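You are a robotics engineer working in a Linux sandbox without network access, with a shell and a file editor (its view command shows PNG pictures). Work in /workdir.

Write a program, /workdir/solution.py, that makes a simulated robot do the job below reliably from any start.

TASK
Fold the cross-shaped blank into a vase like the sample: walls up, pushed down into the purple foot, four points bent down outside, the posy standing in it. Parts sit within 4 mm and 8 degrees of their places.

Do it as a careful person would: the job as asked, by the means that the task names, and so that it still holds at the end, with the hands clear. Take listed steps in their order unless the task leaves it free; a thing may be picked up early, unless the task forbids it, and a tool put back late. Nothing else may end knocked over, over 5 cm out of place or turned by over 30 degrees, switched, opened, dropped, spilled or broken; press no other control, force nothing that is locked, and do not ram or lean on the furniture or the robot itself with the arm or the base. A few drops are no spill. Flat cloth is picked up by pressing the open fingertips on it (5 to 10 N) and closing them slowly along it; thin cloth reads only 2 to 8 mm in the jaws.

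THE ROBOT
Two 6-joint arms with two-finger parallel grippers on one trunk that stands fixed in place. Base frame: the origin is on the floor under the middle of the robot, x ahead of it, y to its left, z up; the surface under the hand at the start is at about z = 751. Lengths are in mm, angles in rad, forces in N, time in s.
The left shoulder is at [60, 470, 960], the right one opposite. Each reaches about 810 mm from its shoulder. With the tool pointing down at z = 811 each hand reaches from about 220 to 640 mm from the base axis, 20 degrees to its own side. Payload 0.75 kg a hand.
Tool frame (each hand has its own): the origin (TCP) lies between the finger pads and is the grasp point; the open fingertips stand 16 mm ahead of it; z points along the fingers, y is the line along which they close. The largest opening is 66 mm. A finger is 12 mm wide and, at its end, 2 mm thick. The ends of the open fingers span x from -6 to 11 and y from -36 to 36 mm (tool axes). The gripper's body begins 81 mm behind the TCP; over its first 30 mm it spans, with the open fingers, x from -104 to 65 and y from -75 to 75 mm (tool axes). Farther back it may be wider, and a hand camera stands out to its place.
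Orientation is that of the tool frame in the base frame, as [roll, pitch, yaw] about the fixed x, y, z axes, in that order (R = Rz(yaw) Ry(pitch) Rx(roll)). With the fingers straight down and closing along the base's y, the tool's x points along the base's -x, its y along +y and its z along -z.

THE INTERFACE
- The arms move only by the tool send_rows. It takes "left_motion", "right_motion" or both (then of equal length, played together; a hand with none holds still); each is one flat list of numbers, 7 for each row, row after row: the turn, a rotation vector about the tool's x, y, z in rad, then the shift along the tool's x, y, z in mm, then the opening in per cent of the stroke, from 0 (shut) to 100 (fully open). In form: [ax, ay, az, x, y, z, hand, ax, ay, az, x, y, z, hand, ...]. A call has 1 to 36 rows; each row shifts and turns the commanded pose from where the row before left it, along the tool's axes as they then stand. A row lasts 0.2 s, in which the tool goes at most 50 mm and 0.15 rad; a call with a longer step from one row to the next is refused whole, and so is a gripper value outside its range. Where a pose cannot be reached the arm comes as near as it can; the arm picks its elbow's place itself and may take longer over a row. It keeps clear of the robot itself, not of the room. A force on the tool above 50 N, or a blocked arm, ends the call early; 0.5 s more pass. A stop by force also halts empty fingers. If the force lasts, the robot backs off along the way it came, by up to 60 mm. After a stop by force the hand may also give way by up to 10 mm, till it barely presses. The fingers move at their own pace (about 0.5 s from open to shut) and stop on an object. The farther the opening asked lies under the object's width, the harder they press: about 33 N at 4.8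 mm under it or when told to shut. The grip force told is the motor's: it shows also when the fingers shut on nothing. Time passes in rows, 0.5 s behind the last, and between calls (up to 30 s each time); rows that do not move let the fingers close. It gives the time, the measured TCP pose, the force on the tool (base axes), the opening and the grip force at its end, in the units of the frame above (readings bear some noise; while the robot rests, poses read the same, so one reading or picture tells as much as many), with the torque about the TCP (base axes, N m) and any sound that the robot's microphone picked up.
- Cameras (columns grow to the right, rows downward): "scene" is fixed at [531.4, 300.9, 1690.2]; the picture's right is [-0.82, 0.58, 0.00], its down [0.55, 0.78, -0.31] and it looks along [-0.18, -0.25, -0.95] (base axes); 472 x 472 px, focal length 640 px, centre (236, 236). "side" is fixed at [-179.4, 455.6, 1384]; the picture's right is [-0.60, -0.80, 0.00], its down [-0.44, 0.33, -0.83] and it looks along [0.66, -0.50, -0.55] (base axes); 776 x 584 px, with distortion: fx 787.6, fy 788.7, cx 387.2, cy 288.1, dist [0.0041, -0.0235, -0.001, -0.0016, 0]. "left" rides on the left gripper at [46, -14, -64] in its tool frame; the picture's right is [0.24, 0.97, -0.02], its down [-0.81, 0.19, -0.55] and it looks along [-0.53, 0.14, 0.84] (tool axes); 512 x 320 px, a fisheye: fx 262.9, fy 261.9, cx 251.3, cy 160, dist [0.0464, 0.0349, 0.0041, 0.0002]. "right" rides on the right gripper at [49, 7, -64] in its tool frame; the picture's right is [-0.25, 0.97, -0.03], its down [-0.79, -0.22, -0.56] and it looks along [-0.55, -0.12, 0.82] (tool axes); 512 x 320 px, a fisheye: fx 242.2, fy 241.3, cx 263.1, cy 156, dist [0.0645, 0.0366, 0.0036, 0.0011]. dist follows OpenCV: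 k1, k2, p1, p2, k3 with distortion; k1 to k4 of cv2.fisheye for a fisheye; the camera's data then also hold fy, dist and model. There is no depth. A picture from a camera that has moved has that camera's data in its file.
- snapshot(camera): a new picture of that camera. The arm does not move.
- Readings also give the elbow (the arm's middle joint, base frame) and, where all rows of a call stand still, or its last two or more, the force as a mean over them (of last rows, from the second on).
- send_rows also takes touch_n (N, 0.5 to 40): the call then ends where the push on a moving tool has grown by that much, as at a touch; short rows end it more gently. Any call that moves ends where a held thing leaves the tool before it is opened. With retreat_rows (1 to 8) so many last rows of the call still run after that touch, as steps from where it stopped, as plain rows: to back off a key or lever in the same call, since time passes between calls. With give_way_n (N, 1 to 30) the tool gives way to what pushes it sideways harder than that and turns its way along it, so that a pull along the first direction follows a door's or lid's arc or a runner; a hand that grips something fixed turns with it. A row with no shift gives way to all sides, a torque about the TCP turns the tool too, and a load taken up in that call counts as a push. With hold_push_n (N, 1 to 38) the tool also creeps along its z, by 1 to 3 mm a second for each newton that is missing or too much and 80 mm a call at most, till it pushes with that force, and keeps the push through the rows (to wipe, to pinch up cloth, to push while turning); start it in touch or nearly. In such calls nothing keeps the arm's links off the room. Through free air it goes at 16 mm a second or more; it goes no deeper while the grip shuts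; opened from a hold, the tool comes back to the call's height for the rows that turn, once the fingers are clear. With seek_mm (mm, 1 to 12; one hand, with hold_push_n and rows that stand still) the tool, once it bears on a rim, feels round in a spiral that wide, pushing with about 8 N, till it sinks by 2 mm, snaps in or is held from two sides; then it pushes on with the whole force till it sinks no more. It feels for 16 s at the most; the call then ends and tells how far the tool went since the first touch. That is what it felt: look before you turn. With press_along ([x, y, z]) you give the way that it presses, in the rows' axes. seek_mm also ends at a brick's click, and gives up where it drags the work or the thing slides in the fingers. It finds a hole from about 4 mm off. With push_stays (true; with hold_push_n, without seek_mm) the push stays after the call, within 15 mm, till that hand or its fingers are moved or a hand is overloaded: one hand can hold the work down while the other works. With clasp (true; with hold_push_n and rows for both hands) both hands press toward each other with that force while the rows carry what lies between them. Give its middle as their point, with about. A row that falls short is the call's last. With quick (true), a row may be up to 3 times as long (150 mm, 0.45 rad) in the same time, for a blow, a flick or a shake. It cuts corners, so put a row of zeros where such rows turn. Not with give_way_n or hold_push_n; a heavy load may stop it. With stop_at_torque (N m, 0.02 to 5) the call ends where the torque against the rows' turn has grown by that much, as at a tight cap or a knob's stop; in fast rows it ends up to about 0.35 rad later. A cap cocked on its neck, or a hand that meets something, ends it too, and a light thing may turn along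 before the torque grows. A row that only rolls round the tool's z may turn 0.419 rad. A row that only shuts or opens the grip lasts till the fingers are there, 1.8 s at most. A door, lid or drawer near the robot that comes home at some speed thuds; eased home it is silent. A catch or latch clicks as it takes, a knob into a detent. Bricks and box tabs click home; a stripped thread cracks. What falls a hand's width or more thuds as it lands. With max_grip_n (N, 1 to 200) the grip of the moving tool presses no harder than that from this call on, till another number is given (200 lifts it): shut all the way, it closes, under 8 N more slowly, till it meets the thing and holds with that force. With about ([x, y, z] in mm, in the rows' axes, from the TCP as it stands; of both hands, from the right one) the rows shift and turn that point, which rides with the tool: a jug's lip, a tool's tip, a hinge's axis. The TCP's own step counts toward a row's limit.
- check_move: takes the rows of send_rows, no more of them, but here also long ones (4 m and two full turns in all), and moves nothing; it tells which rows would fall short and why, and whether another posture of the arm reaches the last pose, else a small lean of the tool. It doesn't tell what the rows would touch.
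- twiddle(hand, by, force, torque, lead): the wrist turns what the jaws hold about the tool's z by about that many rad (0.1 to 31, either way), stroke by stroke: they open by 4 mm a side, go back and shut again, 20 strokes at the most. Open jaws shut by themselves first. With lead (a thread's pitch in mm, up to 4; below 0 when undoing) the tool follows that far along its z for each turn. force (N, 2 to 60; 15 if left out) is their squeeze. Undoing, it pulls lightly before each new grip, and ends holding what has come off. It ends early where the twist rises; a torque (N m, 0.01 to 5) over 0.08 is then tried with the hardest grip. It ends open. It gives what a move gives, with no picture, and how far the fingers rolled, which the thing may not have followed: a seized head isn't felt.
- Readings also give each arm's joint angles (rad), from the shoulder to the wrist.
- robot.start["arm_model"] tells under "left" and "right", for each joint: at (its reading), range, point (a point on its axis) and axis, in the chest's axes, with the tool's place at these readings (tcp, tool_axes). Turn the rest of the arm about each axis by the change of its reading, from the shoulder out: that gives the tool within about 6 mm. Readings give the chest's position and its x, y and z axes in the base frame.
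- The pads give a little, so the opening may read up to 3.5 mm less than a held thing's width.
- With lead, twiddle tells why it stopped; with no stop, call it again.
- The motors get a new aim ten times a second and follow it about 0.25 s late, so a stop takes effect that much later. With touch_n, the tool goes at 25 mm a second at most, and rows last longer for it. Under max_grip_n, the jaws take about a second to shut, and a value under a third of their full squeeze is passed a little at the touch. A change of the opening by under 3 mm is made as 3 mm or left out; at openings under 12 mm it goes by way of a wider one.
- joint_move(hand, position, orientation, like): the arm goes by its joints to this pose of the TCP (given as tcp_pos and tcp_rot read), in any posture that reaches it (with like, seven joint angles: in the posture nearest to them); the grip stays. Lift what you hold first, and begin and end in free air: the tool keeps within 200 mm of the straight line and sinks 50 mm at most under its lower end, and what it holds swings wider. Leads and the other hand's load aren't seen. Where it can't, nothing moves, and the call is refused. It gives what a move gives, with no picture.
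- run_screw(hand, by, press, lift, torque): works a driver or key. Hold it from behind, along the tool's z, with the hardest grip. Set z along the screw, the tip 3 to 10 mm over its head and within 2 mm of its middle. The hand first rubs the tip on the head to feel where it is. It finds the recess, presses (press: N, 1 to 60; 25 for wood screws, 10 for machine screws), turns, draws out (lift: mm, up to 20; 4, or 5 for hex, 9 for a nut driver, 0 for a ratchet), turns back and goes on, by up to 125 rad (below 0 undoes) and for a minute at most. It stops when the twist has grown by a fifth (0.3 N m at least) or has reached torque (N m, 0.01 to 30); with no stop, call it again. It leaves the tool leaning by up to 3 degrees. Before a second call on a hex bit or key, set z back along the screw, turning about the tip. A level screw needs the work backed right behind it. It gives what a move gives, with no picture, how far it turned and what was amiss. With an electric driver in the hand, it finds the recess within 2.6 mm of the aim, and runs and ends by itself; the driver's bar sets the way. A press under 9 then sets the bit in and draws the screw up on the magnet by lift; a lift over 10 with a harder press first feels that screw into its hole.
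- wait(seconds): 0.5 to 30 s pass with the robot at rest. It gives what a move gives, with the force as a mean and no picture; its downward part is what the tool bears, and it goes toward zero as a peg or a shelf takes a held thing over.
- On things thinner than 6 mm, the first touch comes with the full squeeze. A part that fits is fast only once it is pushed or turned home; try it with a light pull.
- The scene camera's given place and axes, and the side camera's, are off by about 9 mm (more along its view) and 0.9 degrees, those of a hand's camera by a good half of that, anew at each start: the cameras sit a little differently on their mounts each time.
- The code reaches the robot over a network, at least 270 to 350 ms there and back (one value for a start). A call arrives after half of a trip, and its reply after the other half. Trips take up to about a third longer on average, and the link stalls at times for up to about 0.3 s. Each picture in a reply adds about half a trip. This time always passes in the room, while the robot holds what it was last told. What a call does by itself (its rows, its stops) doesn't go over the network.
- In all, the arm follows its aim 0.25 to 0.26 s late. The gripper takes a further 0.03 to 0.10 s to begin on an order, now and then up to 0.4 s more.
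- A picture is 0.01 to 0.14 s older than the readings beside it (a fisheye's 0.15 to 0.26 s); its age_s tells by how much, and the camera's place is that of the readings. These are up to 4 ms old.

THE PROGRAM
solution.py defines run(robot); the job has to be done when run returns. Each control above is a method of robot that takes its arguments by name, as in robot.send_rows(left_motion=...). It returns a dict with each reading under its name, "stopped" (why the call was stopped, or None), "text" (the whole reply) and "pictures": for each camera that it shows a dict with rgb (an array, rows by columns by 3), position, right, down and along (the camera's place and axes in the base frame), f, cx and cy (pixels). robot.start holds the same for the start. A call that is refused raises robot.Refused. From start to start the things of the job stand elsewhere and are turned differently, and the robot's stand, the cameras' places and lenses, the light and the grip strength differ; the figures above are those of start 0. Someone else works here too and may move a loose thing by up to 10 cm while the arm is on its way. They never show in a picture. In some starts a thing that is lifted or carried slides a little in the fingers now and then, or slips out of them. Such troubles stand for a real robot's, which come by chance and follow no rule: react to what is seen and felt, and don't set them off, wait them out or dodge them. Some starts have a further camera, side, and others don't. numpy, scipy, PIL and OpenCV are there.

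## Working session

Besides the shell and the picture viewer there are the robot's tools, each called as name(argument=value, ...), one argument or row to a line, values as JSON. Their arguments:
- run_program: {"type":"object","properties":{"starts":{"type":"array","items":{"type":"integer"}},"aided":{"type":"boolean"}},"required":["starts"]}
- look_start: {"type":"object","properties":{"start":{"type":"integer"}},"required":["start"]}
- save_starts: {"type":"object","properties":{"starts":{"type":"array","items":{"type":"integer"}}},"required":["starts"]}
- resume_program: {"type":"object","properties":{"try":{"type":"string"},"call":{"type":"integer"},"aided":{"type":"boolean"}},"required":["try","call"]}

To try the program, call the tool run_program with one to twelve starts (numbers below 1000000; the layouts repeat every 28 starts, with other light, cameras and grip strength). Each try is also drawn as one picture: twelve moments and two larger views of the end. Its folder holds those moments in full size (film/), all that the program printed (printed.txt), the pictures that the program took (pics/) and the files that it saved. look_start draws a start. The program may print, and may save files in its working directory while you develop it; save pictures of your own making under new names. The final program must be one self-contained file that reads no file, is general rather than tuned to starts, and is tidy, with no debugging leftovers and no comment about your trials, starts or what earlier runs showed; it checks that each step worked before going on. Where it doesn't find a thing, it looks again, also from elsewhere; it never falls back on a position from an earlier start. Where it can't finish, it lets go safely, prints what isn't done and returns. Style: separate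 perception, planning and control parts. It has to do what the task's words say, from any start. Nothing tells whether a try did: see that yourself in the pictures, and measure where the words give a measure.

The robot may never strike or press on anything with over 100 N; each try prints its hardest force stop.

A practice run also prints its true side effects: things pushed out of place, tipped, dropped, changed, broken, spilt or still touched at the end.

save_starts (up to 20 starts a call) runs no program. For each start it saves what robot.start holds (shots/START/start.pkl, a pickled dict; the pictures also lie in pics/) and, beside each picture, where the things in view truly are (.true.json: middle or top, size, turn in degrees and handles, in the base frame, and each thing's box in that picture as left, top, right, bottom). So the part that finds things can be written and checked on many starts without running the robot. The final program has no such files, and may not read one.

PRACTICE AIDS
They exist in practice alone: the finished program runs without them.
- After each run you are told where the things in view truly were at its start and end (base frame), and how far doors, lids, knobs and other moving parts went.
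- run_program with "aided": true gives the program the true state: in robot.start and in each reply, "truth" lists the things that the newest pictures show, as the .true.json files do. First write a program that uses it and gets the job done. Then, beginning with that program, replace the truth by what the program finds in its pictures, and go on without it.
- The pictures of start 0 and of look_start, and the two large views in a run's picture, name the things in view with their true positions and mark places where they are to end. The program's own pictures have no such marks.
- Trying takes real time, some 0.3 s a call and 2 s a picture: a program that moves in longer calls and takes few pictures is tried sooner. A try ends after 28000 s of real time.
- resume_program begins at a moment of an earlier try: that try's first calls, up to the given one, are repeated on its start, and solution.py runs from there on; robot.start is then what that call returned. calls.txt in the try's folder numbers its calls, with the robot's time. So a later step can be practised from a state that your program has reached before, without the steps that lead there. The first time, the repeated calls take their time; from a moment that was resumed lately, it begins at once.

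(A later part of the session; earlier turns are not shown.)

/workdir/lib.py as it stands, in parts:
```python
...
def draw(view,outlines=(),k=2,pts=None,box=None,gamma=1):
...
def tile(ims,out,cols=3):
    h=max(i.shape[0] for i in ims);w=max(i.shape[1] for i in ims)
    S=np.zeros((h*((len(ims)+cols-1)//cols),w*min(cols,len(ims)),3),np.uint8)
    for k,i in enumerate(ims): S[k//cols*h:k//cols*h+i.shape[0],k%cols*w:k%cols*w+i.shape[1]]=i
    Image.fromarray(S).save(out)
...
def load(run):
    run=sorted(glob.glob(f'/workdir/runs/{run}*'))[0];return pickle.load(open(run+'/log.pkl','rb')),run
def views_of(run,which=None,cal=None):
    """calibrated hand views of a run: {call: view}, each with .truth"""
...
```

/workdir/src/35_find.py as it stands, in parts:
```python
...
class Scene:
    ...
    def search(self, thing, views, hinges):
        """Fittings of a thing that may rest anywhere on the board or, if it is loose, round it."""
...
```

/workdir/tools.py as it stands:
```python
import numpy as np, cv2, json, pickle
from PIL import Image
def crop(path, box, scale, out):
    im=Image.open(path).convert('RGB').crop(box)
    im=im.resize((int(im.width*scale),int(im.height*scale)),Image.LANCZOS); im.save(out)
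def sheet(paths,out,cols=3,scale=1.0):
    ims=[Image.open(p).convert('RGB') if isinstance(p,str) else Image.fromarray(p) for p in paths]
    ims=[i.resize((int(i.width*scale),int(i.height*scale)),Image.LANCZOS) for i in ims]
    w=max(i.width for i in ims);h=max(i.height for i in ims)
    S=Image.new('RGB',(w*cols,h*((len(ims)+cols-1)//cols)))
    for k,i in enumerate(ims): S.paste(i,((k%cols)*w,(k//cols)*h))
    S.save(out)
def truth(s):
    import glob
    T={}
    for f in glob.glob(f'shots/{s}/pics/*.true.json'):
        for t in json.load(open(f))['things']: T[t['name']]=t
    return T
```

```bash
cd /workdir && cat lib.py sim.py par.sh nq.sh && bash nq.sh 049_start476002 0 150 && tail -c 2500 runs/049_start476002/printed.txt
```

```text
import glob,pickle,sys,time,json
for f in sorted(glob.glob('/workdir/src/*.py')): exec(compile(open(f).read(),f,'exec'))
from PIL import Image
np.set_printoptions(precision=2,suppress=True,linewidth=200)
def draw(view,outlines=(),k=2,pts=None,box=None,gamma=1):
    im=cv2.resize((255*(view.rgb/255)**gamma).astype(np.uint8),None,fx=k,fy=k,interpolation=cv2.INTER_CUBIC)
    cs,_=cv2.findContours(cv2.resize((view.clear<.5).astype(np.uint8),None,fx=k,fy=k),cv2.RETR_LIST,cv2.CHAIN_APPROX_NONE);cv2.drawContours(im,cs,-1,(0,90,200),1)
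    def dot(u,c): cv2.circle(im,(int((u[0]+.5)*k),int((u[1]+.5)*k)),1,c,-1)
    for o in outlines:
        if o.view is not view: continue
        for u in o.shape.pixels(view,o.expected): dot(u,(255,0,0))
        for u,m in zip(o.pixels,o.misfit()): dot(u,(0,255,0) if abs(m)<1.2 else (255,200,0))
    if pts is not None:
        for u in np.clip(view.project(pts),-999,2000): dot(u,(0,255,255))
    if box: im=im[int(box[1]*k):int(box[3]*k),int(box[0]*k):int(box[2]*k)]
    return im
def tile(ims,out,cols=3):
    h=max(i.shape[0] for i in ims);w=max(i.shape[1] for i in ims)
    S=np.zeros((h*((len(ims)+cols-1)//cols),w*min(cols,len(ims)),3),np.uint8)
    for k,i in enumerate(ims): S[k//cols*h:k//cols*h+i.shape[0],k%cols*w:k%cols*w+i.shape[1]]=i
    Image.fromarray(S).save(out)
import re
def load(run):
    run=sorted(glob.glob(f'/workdir/runs/{run}*'))[0];return pickle.load(open(run+'/log.pkl','rb')),run
def views_of(run,which=None,cal=None):
    """calibrated hand views of a run: {call: view}, each with .truth"""
    d,path=load(run);txt=open((load(cal)[1] if cal else path)+'/notes.txt').read();C=eval(re.findall(r'CAL (.*)',txt)[-1])
    cams={};st=(load(cal)[0] if cal else d)[0][2];T={};V={};last=d[0][2]
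    for s in SIDES:
        cams[s]=HandCamera(s,compose(invert(read_pose(st,s)),told_pose(st['pictures'][s])))
        cams[s].joint_error.value[:],cams[s].error.value[:]=C[s]
    for s in ('scene','side'):
        cams[s]=FixedCamera(s)
        if s in C: cams[s].error.value[:]=C[s]
    for i,(n,k,r) in enumerate(d):
        T={**T,**{t['name']:t for t in (r.get('truth') or [])}}
        if 'left_joint angles' in r: last=r
        if n=='snapshot' and (which is None or i in which):
            s=k['camera'];p=r['pictures'][s]
            if s in SIDES:
                v=View(cams[s],p,np.delete(last[s+'_joint angles'],2)*JOINT_SIGNS[s],last[s+'_finger_gap']);FINGERS.mask(v)
            else: v=View(cams[s],p)
            v.truth=T;v.raw=p['rgb'];V[i]=v
    return V
def around(v,im,c,half,k):
    u=(v.project(np.array(c,float))*k).astype(int);h=int(half*k)
    u=np.clip(u,0,im.shape[1::-1]);return np.ascontiguousarray(np.pad(im,((h,h),(h,h),(0,0)))[u[1]:u[1]+2*h,u[0]:u[0]+2*h])
def why(motions,H,top=6,name=lambda m:''):
    import collections;R=[]
    for m in motions:
        for side in SIDES:
            poses,gaps=zip(*in_between(m.steps(),35))
            for first in both_postures(side,poses[0]):
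                path=[first]
                for p in poses: path.append(joint_angles(side,p,path[-1]))
                Q=np.array(path[1:]);room=np.minimum(Q-JOINT_MIN,JOINT_MAX-Q);room[:,4]=np.minimum(room[:,4],Q[:,4]*np.sign(first[4])-.2)
                i,j=np.unravel_index(room.argmin(),room.shape);R.append([room.min(),side,m,Q,gaps,f'j{j+1}={Q[i,j]/DEG:.0f}@{i}/{len(Q)}'])
    R.sort(key=lambda r:-r[0]);print(sum(r[0]>0 for r in R),'reachable')
    for r in R[:top]:
        c=Space(r[1],H).clearances(list(r[3]),r[4]);print(f'{r[0]:.2f}',r[1],r[5],f'obs{c.argmin()}={c.min():.0f}',name(r[2]))
def scene_at(run,call):
    d,p=load(run);F=[f for f in pickle.load(open(p+'/fits.pkl','rb')) if max(f[2])>call][0][0]
    S=Scene(Board(),Card());S.stand=F['stand']
    for t in (S.board,S.card,S.foot,S.posy,S.sample): t.restore(F[t.NAME])
    return S
def fits_of(run,pick):
    """yield (n, scene, thing, views, truth) for the logged locate calls that pick(fit) selects"""
    d,p=load(run);F=[(n,f) for n,f in enumerate(pickle.load(open(p+'/fits.pkl','rb'))) if pick(f)]
    C=eval(re.findall(r'CAL (.*)',open(p+'/notes.txt').read())[-1]);R=[{k:v for k,v in x[2].items() if k!='pictures'} for x in d];del d
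    V=views_of(run,{c for _,f in F for c in f[2]})
    for n,f in F:
        S=Scene(Board(),Card());S.stand=f[0]['stand']
        for t in (S.board,S.card,S.foot,S.posy,S.sample): t.restore(f[0][t.NAME])
        for c in f[2]:
            if V[c].gap is None:
                r=[x for x in R[:c] if 'left_joint angles' in x][-1]
                for s in SIDES:
                    q=np.delete(r[s+'_joint angles'],2)*JOINT_SIGNS[s]+C[s][0]
                    V[c].hide(place(tool_pose(s,q),hand_points(r[s+'_finger_gap'])),13);V[c].hide(link_points(s,q),27)
        yield n,S,{t.NAME:t for t in (S.card,S.foot,S.posy,S.sample)}[f[1]],[V[c] for c in f[2]],V[max(f[2])].truth
def true_bends(card,T):
    k=round((card.yaw-T['blossom vase blank']['yaw']*DEG)/QUARTER);W=np.roll(['right','back','left','front'],-k)
    return np.array([s*T.get(f'blossom vase blank {w} {p}',{'now':999})['now'] for p,s in (('wall',1),('point',-1)) for w in W])
from lib import *
from tools import truth
def true_scene(s):
    T=truth(s);S=Scene.__new__(Scene);b=T['folding board']
    S.board=Board((np.array([*b['centre'][:2],b['foot_top_z'][0]+8]),rot_z(wrap((b['yaw']+90)*DEG,np.pi))))
    S.card,S.foot,S.posy,S.sample=Card(),Foot(),Posy(),Sample()
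    z=S.board.position[2]
    t=T['blossom vase blank'];S.card.put((np.array([*t['centre'][:2],z+30.5]),rot_z(t['yaw']*DEG)));S.stand=S.card.position
    t=T['purple vase foot'];S.foot.put((np.array([*t['centre'][:2],z]),rot_z(t['yaw']*DEG)))
    t=T['paper posy'];S.posy.put((place((np.array([*t['centre'][:2],z]),rot_z(t['yaw']*DEG)),[0,4.6,0]),rot_z(t['yaw']*DEG)))
    S.sample.put((S.board.world([51,-245,0]),S.board.pose()[1]))
    S.loose=(S.foot,S.card,S.posy);S.doubtful={}
    if s==27:
        vs=list(views_of('021_start27').values())[14:];S.posy=Posy();S.locate(S.posy,vs);S.loose=(S.foot,S.card,S.posy)
    return S
def dry(S,o):
    t0=time.time();o=[o]
    class W:
        scene=S
        def carry(s,P,th,into=None):
            if not P: raise Setback(th.NAME)
            g=P.motion.path[-1];o.append(f'{th.NAME[0]}{length(g[0]-th.position):.0f}{P.side[0]}');S.move(th,g)
    tried=[]
    while stage:=next_stage(S,tried):
        tried.append(stage)
        try:
            if stage.action is raise_wall:
                P=plan_fold(S,flat_walls(S))
                if not P: W().carry(plan_return_to_stand(S,flat_walls(S)),S.card);S.card.put((S.stand,rot_z(S.card.yaw)));continue
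                m=P.motion;o.append(f'{P.side[0].upper()}{"s"*bool(m.skew)}{"m"*bool(m.yaws[1]!=m.yaws[0])}');S.card.put(m.result);S.card.bend(m.wall,58*DEG)
            elif stage.action is push_down:
                P=plan_press(S);o.append(f'[{apart(S.foot.position,S.posy.position):.0f},{apart(S.foot.position,S.sample.position):.0f},{apart(S.foot.position,nearer_shoulder(S.foot.position)):.0f}]'+(P.side[0] if P else 'PRESS!!'));S.card.put((S.foot.position+4*UP,rot_z(S.foot.yaw)));S.card.bend([0,1,2,3],87*DEG)
            elif stage.action is bend_point:
                P=plan_bend(S,upright_points(S));o.append(P.side[0]+'*'*int(P.motion.cost>0) if P else 'BEND!!');S.card.bend(4+(P.motion.wall if P else upright_points(S)[0]),108*DEG)
            else: stage.action(W())
        except Setback as e: o.append(f'{str(e)[:7]}!!');tried+=[stage]*2
    print(*o,'' if is_planted(S) else 'FAIL!!',f'{time.time()-t0:.0f}s',flush=True)
if __name__=='__main__':
  for s in map(int,sys.argv[1:]): dry(true_scene(s),f'{s}:')
export OMP_NUM_THREADS=1 OPENBLAS_NUM_THREADS=1; (python $1 0 1 2 3 4 5 6 7 8 9 10 11 12 13 > /tmp/a.txt 2>&1 & python $1 14 15 16 45 18 19 20 21 22 23 24 25 26 27 > /tmp/b.txt 2>&1; wait); cat /tmp/a.txt /tmp/b.txt
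# compact notes: RUN from to
grep -v "CAL\|refit" runs/$1/notes.txt | awk -v a=$2 -v b=$3 '{n=substr($1,2,length($1)-2)+0} n>=a&&n<=b' | uniq -f1 | sed -E 's/, /,/g; s/\.[0-9]([],])/\1/g; s/ b\[[^]]*\]//; s/ loc / /' | cut -c1-130
[21] #0 0.95 sample [603,-216,769] y-177 t0.0 ERR [-6,-4,2] y-1 T0
[21] #1 0.98 foot [494,-57,769] y-102 t0.1 ERR [-5,-3,2] y-0 T0
[21] #2 0.88 posy [479,-191,770] y-2 t0.3 ERR [-7,-0,2] y-3 T0
[44] cal board [538,26,769] y3 t0.0 ERR [-4,-2,1] y-1 T0
[44] cal blank [532,178,799] y-23 t0.1 ERR [-1,-2,1] y-0 T0 B[0,0,0,0,0,0,0,0]
[44] cal foot [494,-56,769] y-103 t0.1 ERR [-5,-3,2] y-1 T0
[44] cal posy [479,-191,769] y1 t0.3 ERR [-7,-0,1] y-0 T0
[54] AT left Fold [-23,15,142,41,-42,73]
[56] shut 0.1 29.3
[59] #3 0.91 blank [536,177,802] y-23 t9.0 ERR [-2,-2,0] y-1 T9 B[0,0,9,-1,0,0,0,0]
[73] #4 0.93 blank [527,178,799] y6 t0.6 ERR [-2,-2,1] y-1 T0 B[0,0,63,1,0,0,0,0]
[77] AT left Fold [3,30,110,-83,56,44]
[79] shut 0.1 28.6
[82] #5 0.92 blank [529,169,805] y7 t13.6 ERR [-2,-3,1] y-0 T14 B[0,1,62,-1,0,0,0,0]
[94] #6 0.95 blank [528,179,799] y96 t0.4 ERR [-2,-2,1] y-1 T0 B[0,62,62,-1,0,0,0,0]
[98] AT left Fold [3,31,110,-82,56,43]
[100] shut 0.1 27.8
[103] #7 0.93 blank [527,169,804] y96 t13.5 ERR [-2,-3,0] y-1 T14 B[2,61,61,-1,0,0,0,0]
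[115] #8 0.95 blank [531,178,799] y-173 t0.2 ERR [-2,-3,1] y-1 T0 B[62,61,61,-1,0,0,0,0]
[119] AT left Fold [2,30,110,-83,55,44]
[121] shut 0.1 28.6
[124] #9 0.93 blank [530,163,803] y-174 t14.1 ERR [-2,-2,1] y0 T14 B[61,60,61,1,0,0,0,0]
[136] #10 0.94 blank [513,236,792] y91 t63.3 ERR [-2,-3,0] y-1 T64 B[64,61,59,60,1,0,0,0]
[142] #11 0.96 blank [513,235,792] y91 t63.9 ERR [-2,-3,0] y-1 T64 B[64,61,59,60,1,0,0,0]
Setback: no room could be made.
Setback: no room could be made.
Setback: no room could be made.
Setback: no room could be made.
Setback: no room could be made.
Setback: no room could be made.
Setback: no room could be made.
Not done: blank set in the foot; blank pushed down; four points bent down; posy standing in the vase.
```

```bash
cd /workdir && cat src/50_plan.py && ls runs/049_start476002 && ls runs/049_start476002/film | head -30
```

```text
# ======================================================================================
# Planning: free space
# ======================================================================================

Obstacle = namedtuple("Obstacle", "distance margin", defaults=[25])


def block(pose, low, high):
    """Distance function of a box that spans from `low` to `high` in a pose's axes."""
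    middle, half = np.add(low, high) / 2, np.subtract(high, low) / 2

    def distance(points):
        beyond = np.abs(unplace(pose, points) - middle) - half
        return length(np.maximum(beyond, 0)) + np.minimum(beyond.max(-1), 0)
    return distance


def column(pose, radius, low, high):
    """Distance function of a cylinder round a pose's z axis."""
    def distance(points):
        local = unplace(pose, points)
        beyond = np.stack([length(local[..., :2]) - radius,
                           np.abs(local[..., 2] - (low + high) / 2) - (high - low) / 2], -1)
        return length(np.maximum(beyond, 0)) + np.minimum(beyond.max(-1), 0)
    return distance


TRUNK = Obstacle(block(ORIGIN, [-500, -900, 0], [160, 900, 870]))
ALL_THINGS = Obstacle(block(ORIGIN, [160, -900, 0], [900, 900, TABLE_HEIGHT + 225]))


def bulk(thing):
    """Distance functions of a thing's parts."""
    pose = thing.pose()
    if isinstance(thing, Card):
        return [block(compose(pose, frame), [*panel.min(0)[:2], -1], [*panel.max(0)[:2], 1])
                for frame, panel in zip(thing.frames(), thing.corners)]
    if isinstance(thing, Posy):
        return [column(pose, Posy.RADIUS, 0, 95), column(pose, 8, 0, Posy.HEIGHT),
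                *(column((thing.world(flower), pose[1]), 19, -17, 15) for flower in Posy.FLOWERS)]
    if isinstance(thing, Sample):
        return [column(pose, 60, 0, 155), column(pose, 10, 0, Sample.HEIGHT)]
    return [column(pose, 43, 0, Foot.HEIGHT)]


def clutter(scene):
    """Distance function of the space beyond the board, where other things stand."""
    return block(scene.board.pose(), [Board.HALF[0] + 70, -900, -100], [900, 900, 110])


def obstacles(scene, *but):
    """Distance functions of all that a hand must keep clear of."""
    def nearest(parts):
        return lambda points: np.min([part(points) for part in parts], axis=0)

    board, others = scene.board.pose(), clutter(scene)
    found = [TRUNK, Obstacle(block(board, [-900, -900, -100], [900, 900, -Board.THICKNESS]), 6),
             Obstacle(block(board, [*-Board.HALF, -100], [*Board.HALF, 0]), 6),
             Obstacle(column((scene.stand, board[1]), 1.3 * Board.STAND_HALF, -100, -2), 6),
             # The cluttered space is to be shunned, but is not forbidden.
             Obstacle(lambda points: np.maximum(20 + others(points) / 5, 8))]
    for thing in (*scene.loose, scene.sample):
        if not thing.position.any():
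            found.append(Obstacle(block(board, [-150, -340, 0], [150, 340, Sample.HEIGHT])))
        elif thing not in but:
            found.append(Obstacle(nearest(bulk(thing))))
    return found


def clearances(hindrances, points):
    return np.array([obstacle.distance(points).min() for obstacle in hindrances])


def hand_axes(spin, lean=0.0, toward=0.0):
    """Fingers down with the camera's side at bearing `spin`, leaning to point `toward` a bearing."""
    return turn(lean * heading(toward - QUARTER)) @ tool_axes(-UP, heading(spin - QUARTER))


def rest_posture(side):
    return joint_angles(side, (SHOULDER[side] + [230, 0, 110], hand_axes(np.pi)))


class Space:
    """The free space of one arm among obstacles."""

    def __init__(self, side, hindrances, gap=FULL_GAP):
        self.side, self.hindrances, self.gap = side, hindrances, gap

    def clearances(self, postures, gaps=None):
        """The least distance from each obstacle over some postures."""
        points = [link_points(self.side, q) for q in postures]
        points += [place(tool_pose(self.side, q), hand_points(gap))
                   for q, gap in zip(postures, gaps or itertools.repeat(self.gap))]
        return clearances(self.hindrances, np.concatenate(points))

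    def postures(self, poses, first):
        """Joint angles along poses, or None where one is out of reach or the wrist would flip."""
        path = [first]
        for pose in poses:
            path.append(joint_angles(self.side, pose, path[-1]))
            if joint_room(path[-1]) < 0 or path[-1][4] * np.sign(first[4]) < 0.2:
                return None
        return path[1:]

    def raised(self, q):
        """Postures ever higher above a posture, drawn back toward the shoulder where need be."""
        position, rot = tool_pose(self.side, q)
        path = []
        for rise in (50, 110, 180, 260):
            for back in (0, 25, 50, 90, 140):
                higher = joint_angles(self.side, (position + rise * UP - back * heading(q[0]), rot), q)
                higher[3:] = np.clip(higher, JOINT_MIN, JOINT_MAX)[3:]
                if joint_room(higher) >= 0:
                    path.append(higher)
                    break
        return path

    def route(self, start, goal):
        """The lowest way between two postures that keeps clear of the obstacles."""
        def leg(a, b):
            key = a.tobytes(), b.tobytes()
            if key not in known:
                known[key] = self.clearances(np.linspace(a, b, int(np.abs(b - a).max() / 0.05) + 2)).min()
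            return known[key]

        known = {}
        ups, downs = self.raised(start), self.raised(goal)
        at_start, at_goal = (min(0.8 * self.clearances([q]).min() - 2, 25) for q in (start, goal))
        ways = []
        for i, j in sorted(itertools.product(range(len(ups) + 1), range(len(downs) + 1)), key=sum):
            way = [start] + ups[:i] + downs[:j][::-1] + [goal]
            spare = min(leg(a, b) - min(at_start if n < max(i, 1) else 25, at_goal if n > i - (j == 0) else 25)
                        for n, (a, b) in enumerate(zip(way, way[1:])))
            if spare >= 0:
                return way[1:]
            ways.append((spare, way[1:]))
        spare, way = max(ways, key=lambda entry: entry[0])
        if spare < -12:
            raise Setback(f"the {self.side} arm finds no free way")
        return way


Plan = namedtuple("Plan", "side posture motion cost")


def best_plan(motions, hindrances):
    """Of some motions, the one that an arm does with the most room to spare, or None."""
    best, least = None, np.inf
    margins = np.array([obstacle.margin for obstacle in hindrances])
    for motion, side in itertools.product(sorted(motions, key=lambda motion: motion.cost), SIDES):
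        space, steps = Space(side, hindrances), motion.steps()
        for first in both_postures(side, steps[0][0]):
            if motion.cost >= least or not space.postures([pose for pose, _ in steps], first):
                continue
            poses, gaps = zip(*in_between(steps, 35))
            path = space.postures(poses, first)
            if not path:
                continue
            cost = (motion.cost + ramp(min(map(joint_room, path)), 0.3, 0) ** 2
                    + ramp(min(abs(q[4]) for q in path), 0.55, 0.2) ** 2)
            if cost < least:
                spare = space.clearances(path, gaps)
                cost += 3 * (ramp(spare, margins, 0) ** 2).sum()
                if cost < least and spare.min() > 2:
                    best, least = Plan(side, path[0], motion, cost), cost
    return best


def viewpoints(arm, hindrances, target, distances):
    """Free postures from which the hand's camera sees a point just above the fingertips."""
    eye, rot = arm.camera.mount()
    sight, space, found = rot @ unit([0, -0.12, 1]), Space(arm.side, hindrances), []
    leans = [(0, 0)] + [(lean * DEG, toward * DEG) for lean in (25, 50) for toward in range(0, 360, 45)]
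    for distance, spin, lean in itertools.product(distances, np.arange(0, 360, 30) * DEG, leans):
        axes = hand_axes(spin, *lean)
        q = joint_angles(arm.side, (target - axes @ (eye + distance * sight), axes))
        if joint_room(q) > 0 and q[4] > 0.4 and (axes @ sight)[2] < -0.5 and space.clearances([q]).min() > 25:
            found.append(q)
    return found


def best_viewpoint(arm, scene, thing, earlier):
    """A posture near the present one that shows a thing freely, and from another side than earlier views."""
    target = thing.world(thing.MIDDLE)
    screens = [part for other in (scene.posy, scene.sample) for part in bulk(other)
               if length((other.position - target)[:2]) > 40]

    def eye(q):
        return compose(tool_pose(arm.side, q), arm.camera.mount())[0]

    def sameness(q):
        return max((unit(eye(q) - target) @ unit(view.pose()[0] - target) for view in earlier), default=0)

    def cost(q):
        line = np.linspace(target, eye(q), 10)
        return (np.abs(q - arm.joints()).max() + 4 * abs(unit(eye(q) - target)[2] - 0.75)
                + 3 * max((ramp(screen(line).min(), 45, 0) for screen in screens), default=0)
                + 4 * ramp(sameness(q), 0.55, 1))

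    for distance in thing.VIEW_DISTANCE * np.array([1, 1.35]):
        if fresh := [q for q in viewpoints(arm, obstacles(scene), target, (distance,)) if sameness(q) < 0.95]:
            return min(fresh, key=cost)
    return None


def most_varied(postures, count):
    """A few postures far from each other, in the order of a short tour from a middling one."""
    if not postures:
        return []
    weights = np.array([2, 2, 2, 1, 1.3, 0.6])
    postures = np.array(postures)
    chosen = [postures[length((postures - np.median(postures, axis=0)) * weights).argmin()]]
    while len(chosen) < min(count, len(postures)):
        chosen.append(postures[np.min([length((postures - q) * weights) for q in chosen], 0).argmax()])
    tour = [chosen.pop(0)]
    while chosen:
        tour.append(chosen.pop(int(np.argmin([np.abs(q - tour[-1]).max() for q in chosen]))))
    return tour


calls.txt
film
film.png
fits.pkl
log.pkl
notes.txt
pics
printed.txt
solution.py
00_0s.png
01_76s.png
02_155s.png
03_287s.png
04_452s.png
05_558s.png
06_578s.png
07_646s.png
08_757s.png
09_866s.png
10_890s.png
11_926s.png
```

```bash
cd /workdir && grep -n "refit" runs/049_start476002/notes.txt | head; cat > t23.py <<'EOF'
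from lib import *
d,p=load('049_start476002')
for i in range(94,143):
    n,k,r=d[i]
    T={t['name']:t for t in (r.get('truth') or [])}
    b=T.get('blossom vase blank')
    print(i,n,k.get('camera',''),len(k.get('left_motion',[]))//7,round(r.get('time',0),1),np.array(r.get('left_tcp_pos',[0])),r.get('left_finger_gap'),r.get('stopped'),(b['centre'],b.get('tilt')) if b else '')
V=views_of('049_start476002',set(range(118,143)))
print({k:v.camera.name if hasattr(v.camera,'name') else '' for k,v in V.items()})
tile([draw(v,k=1) for v in V.values()],'v/a.png',3)
EOF
python t23.py
```

```text
12:[59] refit [56.0, 1.0] -1
17:[82] refit [56.0, -3.0] 0
22:[103] refit [57.0, -2.0] 0
27:[124] refit [63.0, -1.0] 0
94 snapshot side 0 0 [0] None None ([531.0, 182.0, 798.0], 0)
95 send_rows  28 302.9 [527.1 338.8 863. ] 66.0 None ([531.0, 182.0, 798.0], 0)
96 snapshot left 0 0 [0] None None ([531.0, 182.0, 798.0], 0)
97 snapshot scene 0 0 [0] None None ([531.0, 182.0, 798.0], 0)
98 snapshot side 0 0 [0] None None ([531.0, 182.0, 798.0], 0)
99 send_rows  19 309.2 [533.  279.2 834.1] 66.0 None ([531.0, 181.0, 799.0], 1)
100 send_rows  3 311.0 [532.7 279.  834.4] 0.1 None ([530.0, 173.0, 804.0], 14)
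101 snapshot left 0 0 [0] None None ([530.0, 173.0, 804.0], 14)
102 snapshot scene 0 0 [0] None None ([530.0, 173.0, 804.0], 14)
103 snapshot side 0 0 [0] None None ([530.0, 173.0, 804.0], 14)
104 send_rows  26 319.0 [533.5 178.7 864.6] 0.1 None ([533.0, 172.0, 798.0], 1)
105 wait  0 327.9 [533.8 178.5 864.7] 0.1 None ([533.0, 172.0, 799.0], 1)
106 send_rows  27 334.2 [482.2 182.  870.1] 0.1 None ([532.0, 182.0, 801.0], 6)
107 send_rows  3 336.0 [481.9 180.6 869.8] 56.1 None ([534.0, 182.0, 798.0], 0)
108 send_rows  10 339.1 [462.9 157.9 943.9] 56.1 None ([534.0, 182.0, 798.0], 0)
109 send_rows  8 341.6 [473.6 118.8 944.2] 56.1 None ([534.0, 182.0, 798.0], 0)
110 send_rows  3 343.1 [473.5 117.8 944.2] 66.0 None ([534.0, 182.0, 798.0], 0)
111 snapshot left 0 0 [0] None None ([534.0, 182.0, 798.0], 0)
112 send_rows  14 347.4 [587.8 201.3 972.8] 66.0 None ([534.0, 182.0, 798.0], 0)
113 snapshot left 0 0 [0] None None ([534.0, 182.0, 798.0], 0)
114 snapshot scene 0 0 [0] None None ([534.0, 182.0, 798.0], 0)
115 snapshot side 0 0 [0] None None ([534.0, 182.0, 798.0], 0)
116 send_rows  28 357.6 [527.3 338.  862.2] 66.0 None ([534.0, 182.0, 798.0], 0)
117 snapshot left 0 0 [0] None None ([534.0, 182.0, 798.0], 0)
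118 snapshot scene 0 0 [0] None None ([534.0, 182.0, 798.0], 0)
119 snapshot side 0 0 [0] None None ([534.0, 182.0, 798.0], 0)
120 send_rows  19 363.8 [534.8 277.9 834.8] 66.0 None ([534.0, 179.0, 799.0], 2)
121 send_rows  3 365.6 [534.  278.2 834.1] 0.1 None ([533.0, 165.0, 802.0], 14)
122 snapshot left 0 0 [0] None None ([533.0, 165.0, 802.0], 14)
123 snapshot scene 0 0 [0] None None ([533.0, 165.0, 802.0], 14)
124 snapshot side 0 0 [0] None None ([533.0, 165.0, 802.0], 14)
125 send_rows  26 373.4 [533.4 175.4 871.3] 0.1 None ([533.0, 170.0, 799.0], 1)
126 wait  0 382.3 [533.5 175.5 871.3] 0.1 None ([533.0, 170.0, 799.0], 1)
127 send_rows  13 385.7 [528.6 234.1 881.1] 0.1 None ([532.0, 180.0, 801.0], 6)
128 send_rows  3 387.5 [528.5 234.6 881.4] 55.8 None ([528.0, 199.0, 799.0], 1)
129 send_rows  10 390.4 [504.7 253.6 956.3] 55.8 None ([516.0, 239.0, 792.0], 64)
130 send_rows  6 392.6 [438.8 192.6 945.2] 55.8 None ([516.0, 239.0, 792.0], 64)
131 send_rows  3 394.1 [438.8 192.7 945.1] 65.8 None ([516.0, 239.0, 792.0], 64)
132 snapshot left 0 0 [0] None None ([516.0, 239.0, 792.0], 64)
133 send_rows  16 398.8 [564.4 243.2 974.5] 65.8 None ([516.0, 239.0, 792.0], 64)
134 snapshot left 0 0 [0] None None ([516.0, 239.0, 792.0], 64)
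135 snapshot scene 0 0 [0] None None ([516.0, 239.0, 792.0], 64)
136 snapshot side 0 0 [0] None None ([516.0, 239.0, 792.0], 64)
137 send_rows  7 406.2 [571.3 350.2 928.6] 65.8 None ([516.0, 239.0, 792.0], 64)
138 snapshot left 0 0 [0] None None ([516.0, 239.0, 792.0], 64)
139 send_rows  21 412.1 [435.2 259.7 930. ] 65.8 None ([516.0, 239.0, 792.0], 64)
140 snapshot left 0 0 [0] None None ([516.0, 239.0, 792.0], 64)
141 snapshot scene 0 0 [0] None None ([516.0, 239.0, 792.0], 64)
142 snapshot side 0 0 [0] None None ([516.0, 239.0, 792.0], 64)
{118: 'scene', 119: 'side', 122: 'left', 123: 'scene', 124: 'side', 132: 'left', 134: 'left', 135: 'scene', 136: 'side', 138: 'left', 140: 'left', 141: 'scene', 142: 'side'}
```

View /workdir/v/a.png

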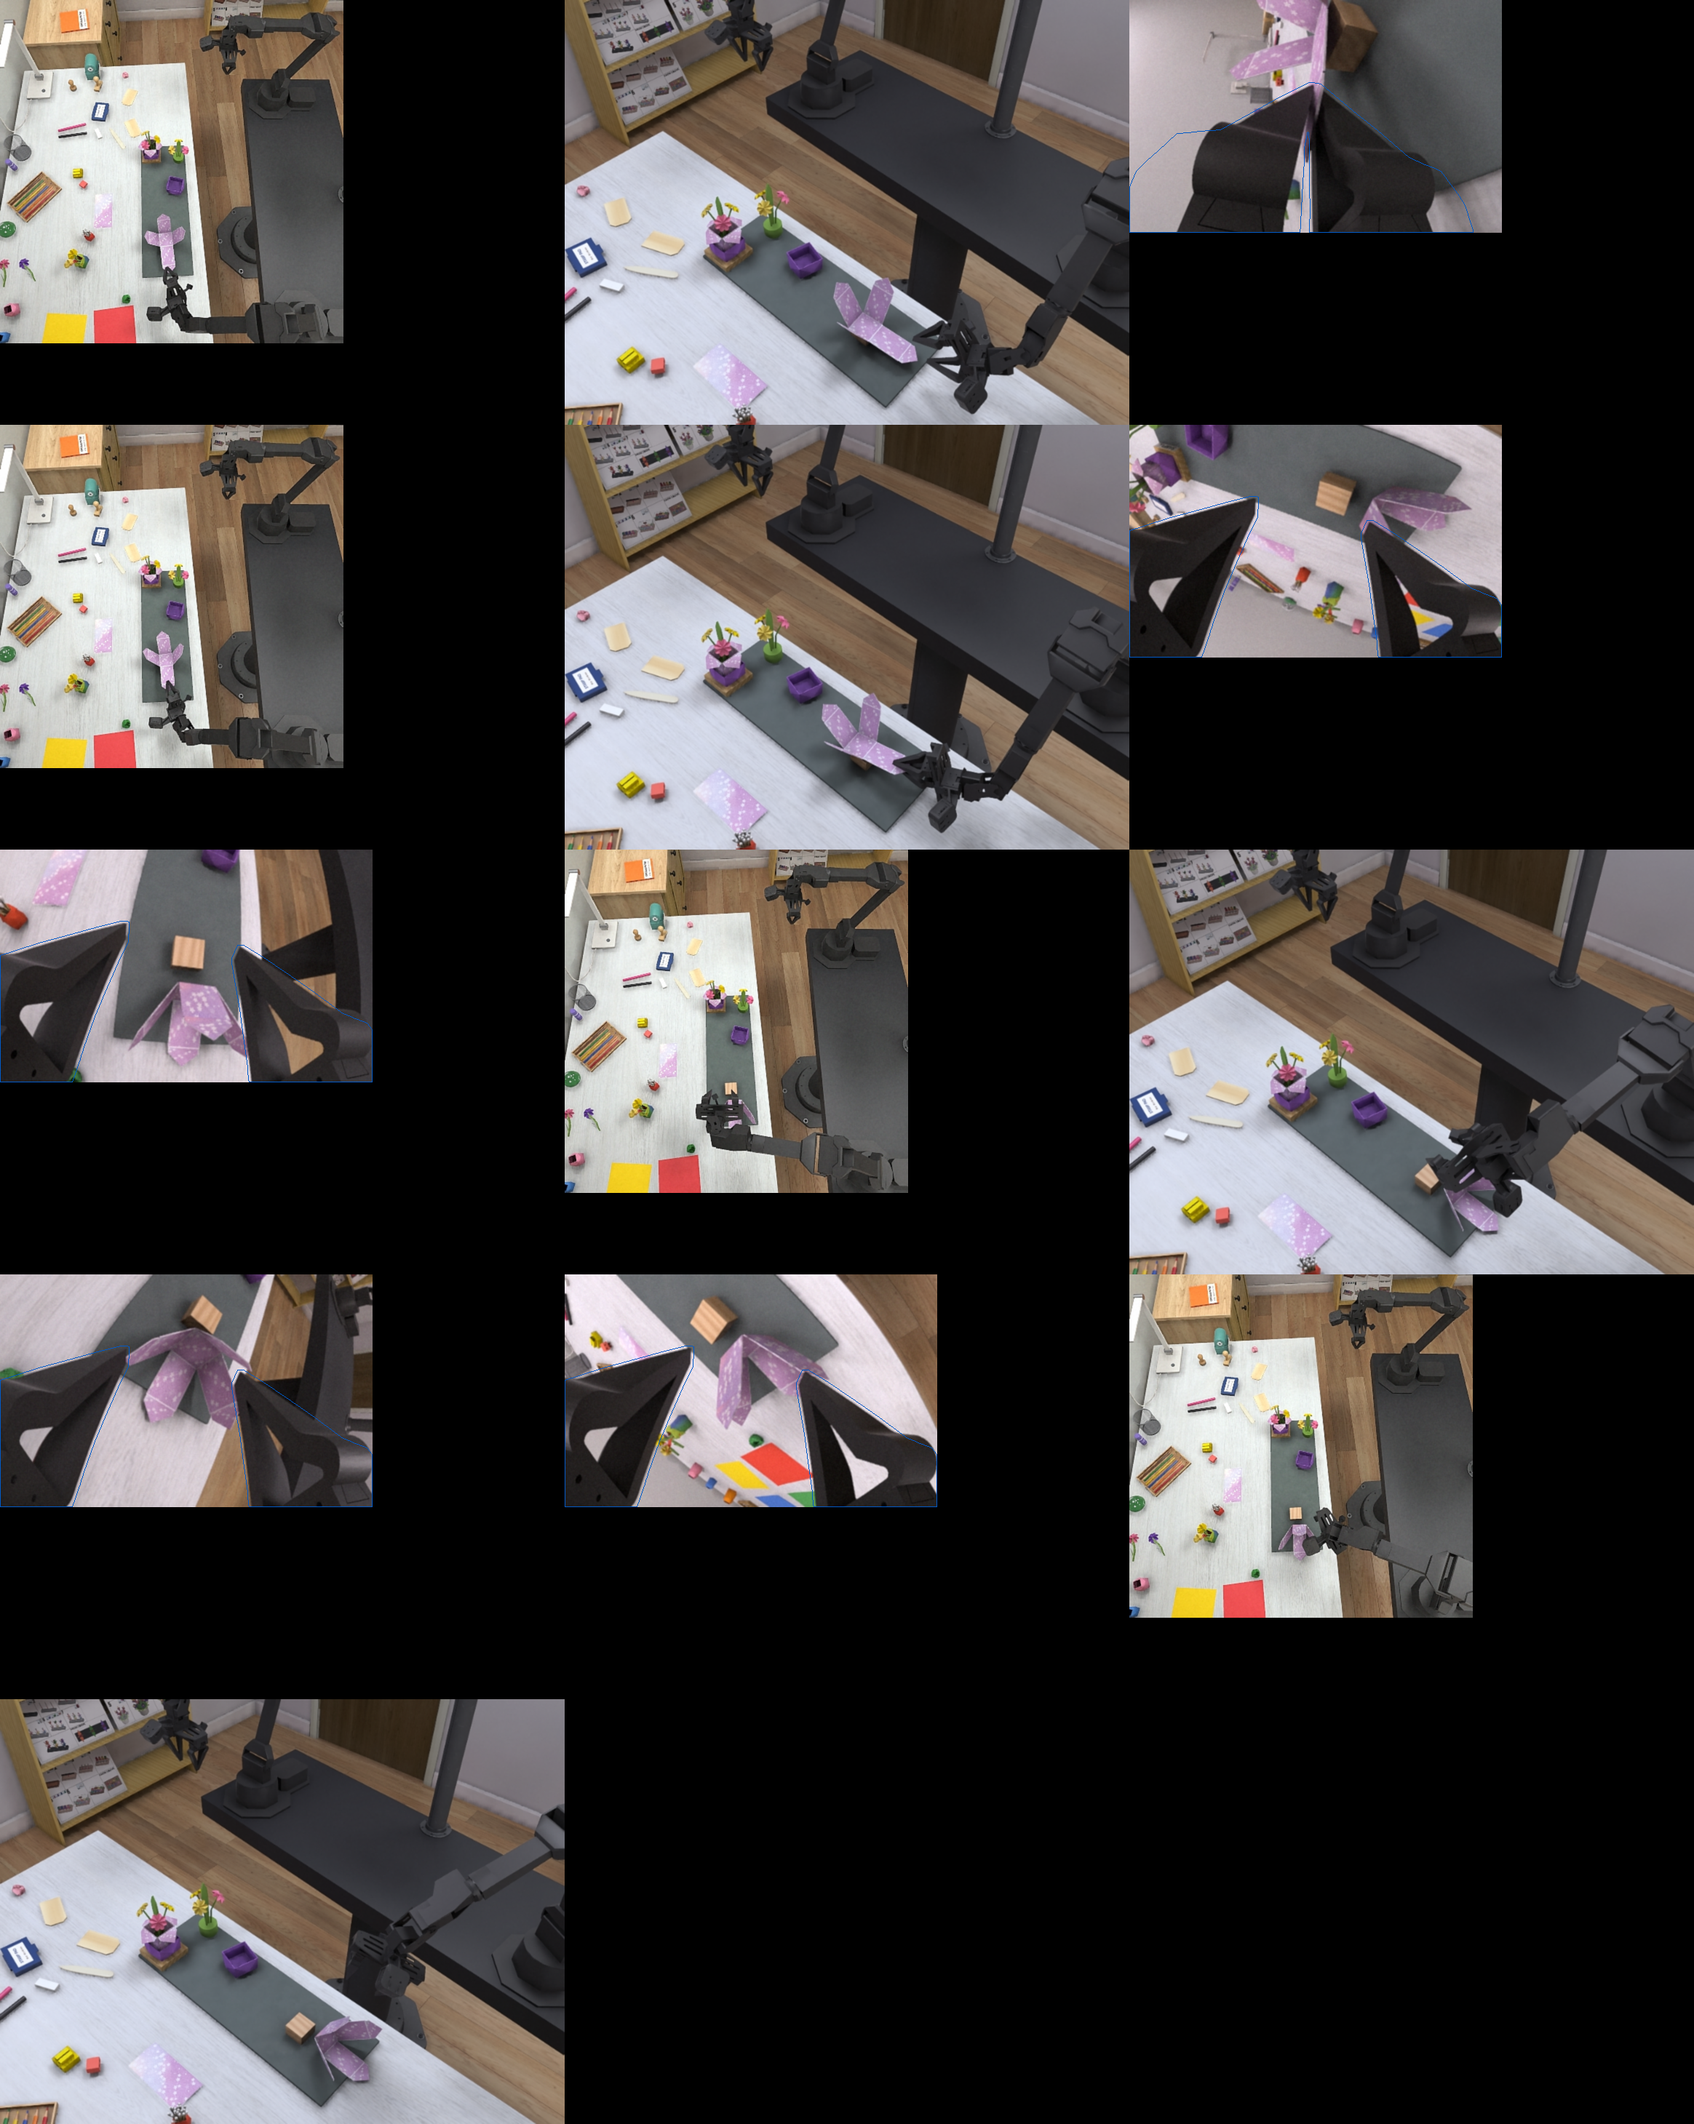

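```bash
cd /workdir && grep -n "WALL\b.*=\|HALF.*=\|POINT.*=" src/30_shapes.py | head; cat > t24.py <<'EOF'
import glob,re,numpy as np,collections
R=[]
for p in sorted(glob.glob('runs/0[34]*/notes.txt')):
    if int(p[5:8])<31: continue
    L=open(p).read().split('\n');stand=None;n=0
    for i,l in enumerate(L):
        if 'cal blank' in l and stand is None: stand=np.array(eval(re.search(r'blank (\[.*?\])',l).group(1)))
        if 'refit' in l:
            up=eval(re.search(r'refit (\[.*?\])',l).group(1))[0];n+=1
            nx=[m for m in L[i+1:] if ' blank ' in m and '#' in m]
            if not nx or stand is None: continue
            m=nx[0];pos=np.array(eval(re.search(r'blank (\[.*?\])',m).group(1)));t=float(re.search(r' t([\d.]+)',m).group(1))
            R.append((p[5:-10],n,up,np.linalg.norm((pos-stand)[:2]),t))
print(len(R))
for k in (1,2,3,4):
    a=np.array([r[2:] for r in R if r[1]==k]);print(k,len(a),'up',np.percentile(a[:,0],[0,10,50,90,100]),'off',np.percentile(a[:,1],[10,50,90,97,100]).round())
for r in R:
    if r[3]>9 or r[2]>60: print(r[0],r[1],r[2],round(r[3]),r[4])
EOF
python t24.py
```

```text
110:    HALF = np.array([100.0, 290.0])
111:    THICKNESS, STAND_HEIGHT, STAND_HALF = 8.0, 30.0, 25.0
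186:    HALF, WALL, POINT = 25.6, 74.4, 31.0
255
1 64 up [45.  47.  48.  52.7 56. ] off [ 2.  4.  7.  9. 10.]
2 64 up [40. 48. 52. 54. 58.] off [ 1.  4.  6.  8. 30.]
3 64 up [46.  48.  53.  55.7 57. ] off [ 1.  3.  7.  8. 13.]
4 63 up [38. 47. 53. 56. 63.] off [ 2.  5.  7. 16. 60.]
031_start43 4 63.0 1 0.4
031_start52 3 48.0 13 0.3
032_start48 1 49.0 9 0.9
034_start195 4 54.0 16 0.1
035_start104 1 51.0 10 0.5
039_start154024 4 54.0 16 0.4
044_start308026 1 47.0 9 0.9
044_start308026 4 52.0 9 0.1
046_start476002 2 52.0 30 15.2
046_start476002 3 54.0 10 0.2
049_start476002 4 63.0 60 63.3
049_start784002 4 54.0 11 0.1
```

```bash
cd /workdir && cat > t25.py <<'EOF'
import glob,re,pickle,numpy as np,gc
for p in sorted(glob.glob('runs/03[2-59]*')+glob.glob('runs/04[469]*')):
    try: d=pickle.load(open(p+'/log.pkl','rb'));txt=open(p+'/notes.txt').read()
    except Exception as e: continue
    out=[]
    for i,(n,k,r) in enumerate(d):
        if n=='wait' and k['seconds']==8 and r.get('truth') and i+3<len(d):
            def B(j):
                b={t['name']:t for t in d[j][2].get('truth') or []}.get('blossom vase blank')
                return (np.array(b['centre']),b['tilt']) if b else (np.zeros(3),0)
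            s=[s for s in ('left','right') if r[s+'_finger_gap']<3][0]
            j=next((j for j in range(i,min(i+8,len(d)-1)) if d[j][2].get(s+'_finger_gap',0)>30),None)
            if j is None: continue
            a,b,c=B(j-1),B(j),B(j+1)
            o=np.array(d[j][2][s+'_tcp_pos'])-a[0];o[2]=0;o/=np.linalg.norm(o)
            out.append(f'{(b[0]-a[0])@o:4.0f}{(c[0]-b[0])@o:3.0f} z{a[0][2]-B(i)[0][2]:2.0f} t{a[1]:<2}')
    if out: print(p[5:].ljust(16),' |'.join(out))
    del d;gc.collect()
EOF
timeout 500 python t25.py
```

```text
032_start111        0  0 z 4 t11 |   0  0 z 3 t8  |   6 -1 z 4 t11 |  -1  0 z 2 t7 
032_start32         0  0 z 3 t12 |   1  0 z 3 t8  |   1  0 z 2 t8  |   1  0 z 1 t4 
032_start38         0  0 z 3 t4  |   1  0 z 2 t4  |   0  0 z 1 t6  |  -1  0 z 2 t4 
032_start40         0  0 z 2 t6  |   1  0 z 2 t7  |   0  0 z 1 t7  |   0  0 z 2 t5 
032_start48        -0  0 z 2 t2  |   0  0 z 2 t4  |   0  0 z 2 t4  |   1  0 z 5 t10
034_start139        1  0 z 3 t10 |   7  0 z 3 t12 |   1  0 z 3 t8  |   1  0 z 2 t8 
034_start167        0  0 z 3 t11 |   6  0 z 3 t11 |   0 -0 z 4 t10 |  -2  0 z 3 t8 
034_start195        1  0 z 3 t13 |   5  0 z 3 t12 |   3  0 z 3 t11 |  11  1 z 3 t8 
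034_start58         0  0 z 0 t1  |   1  0 z 4 t11 |   0  0 z 1 t1  |   0  0 z 1 t2 
034_start76         0  0 z 2 t5  |   0  0 z 2 t4  |   0  0 z 2 t5  |   1  0 z 3 t6 
035_start104        0  0 z 2 t2  |   0  0 z 1 t4  |   1  0 z 3 t5  |   1  0 z 3 t6 
035_start391        1  0 z 3 t11 |   1  0 z 3 t9  |   6 -1 z 3 t9  |  -3  0 z 4 t10
035_start57         0  0 z 2 t7  |  -0  0 z 2 t6  |  -2  0 z 1 t8  |  -2  0 z 3 t8 
035_start62         0  0 z 3 t7  |  -1  0 z 2 t8  |  -2  0 z 3 t9  |  -1  0 z 4 t9 
035_start65         1  0 z 3 t10 |   1  0 z 3 t9  |  -2  0 z 2 t9  |   2  0 z 4 t11
035_start72         1  0 z 2 t5  |   0  0 z 1 t4  |   1  0 z 0 t3  |   0  0 z 0 t0 
035_start77         0  0 z 3 t4  |   0  0 z 3 t8  |   1  2 z 3 t9  |   0  0 z 3 t10
035_start86         0  0 z 0 t2  |  -2  0 z 2 t8  |  -3  0 z 2 t7  |   1  0 z 4 t10
039_start11016      1  0 z 2 t9  |   0  0 z 1 t6  |   1  0 z 1 t8  |   1  0 z 2 t8 
039_start126019     0  0 z 1 t4  |   0  0 z 1 t2  |   0  0 z 1 t2  |   0  0 z 1 t2 
039_start154024     0  0 z 3 t7  |   1  0 z 2 t6  |   0  0 z 2 t6  |  12  1 z 2 t7 
039_start42008      0  0 z 1 t11 |  -0  0 z 0 t10 |   1  0 z 1 t11 |   1  0 z 3 t8 
044_start280009     1  0 z 2 t10 |  -1  0 z 3 t13 |  -1  1 z 3 t12 |   1  0 z 4 t10
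044_start280023     0  0 z 0 t4  |   0  0 z 1 t6  |   0  0 z 2 t8  |   0  0 z 2 t6 
044_start308003     1  0 z 3 t8  |   1  0 z 2 t8  |   1  0 z 3 t8  |   0  0 z 2 t6 
044_start308004     0  0 z 2 t8  |   0  0 z 3 t8  |  -1  0 z 2 t10 |   0  0 z 3 t8 
044_start308005     1  0 z 3 t10 |   1  0 z 3 t7  |   0  0 z 3 t8  |  -2  0 z 3 t9 
044_start308007     1  0 z 1 t6  |   1  0 z 1 t8  |   0  0 z 1 t6  |   2  0 z 3 t11
044_start308010     0  0 z 2 t6  |   0  0 z 3 t10 |  -2  0 z 3 t11 |  -0  0 z 2 t8 
044_start308012     1  0 z 2 t6  |   2  0 z 1 t7  |   1  0 z 2 t9  |   2  0 z 3 t8 
044_start308013     1  0 z 2 t9  |   1  0 z 3 t7  |   0  0 z 2 t9  |   1  0 z 4 t11
044_start308016     1  0 z 1 t13 |   1  0 z 1 t10 |   1  0 z 2 t9  |   0  0 z 0 t4 
044_start308017     0  0 z 3 t10 |   0  0 z 3 t14 |  -2  0 z 2 t12 |   1  0 z 3 t10
044_start308026     1  0 z 2 t4  |   0  0 z 3 t7  |   0  0 z 2 t7  |   6  0 z 2 t5 
046_start476002     1  0 z 2 t9  | -23  0 z 2 t18 |  -5  0 z 2 t15
046_start616018     0  0 z 3 t9  |   1  0 z 1 t14 |   1  1 z 2 t14 |   1  0 z 3 t10
046_start672021     0  0 z 3 t9  |   0  0 z 3 t6  |   1  1 z 2 t8  |   2  0 z 2 t5 
046_start700024     0  0 z 3 t6  |   1  0 z 3 t7  |   1  0 z 3 t7  |   1  0 z 2 t6 
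049_start476002     0  0 z 1 t4  |   0  0 z 2 t5  |  -2  0 z 2 t6  |  19 41 z 2 t6 
049_start756002     1  0 z 1 t3  |   1  0 z 3 t7  |   0  0 z 3 t6  |   0  0 z 2 t4 
049_start784002     0  0 z 1 t2  |   0  0 z 3 t6  |  -1  0 z 3 t9  |   9  1 z 2 t6 
049_start812027     1  0 z 2 t8  |   3  0 z 2 t6  |   0  0 z 2 t8  |  -3  0 z 2 t7 
049_start840021     0  0 z 3 t6  |   1  0 z 3 t9  |   1  1 z 2 t8  |   2  0 z 4 t9 
049_start868006     0  0 z 2 t6  |   0  0 z 2 t6  |   0  0 z 2 t7  |   1  0 z 2 t7 
```

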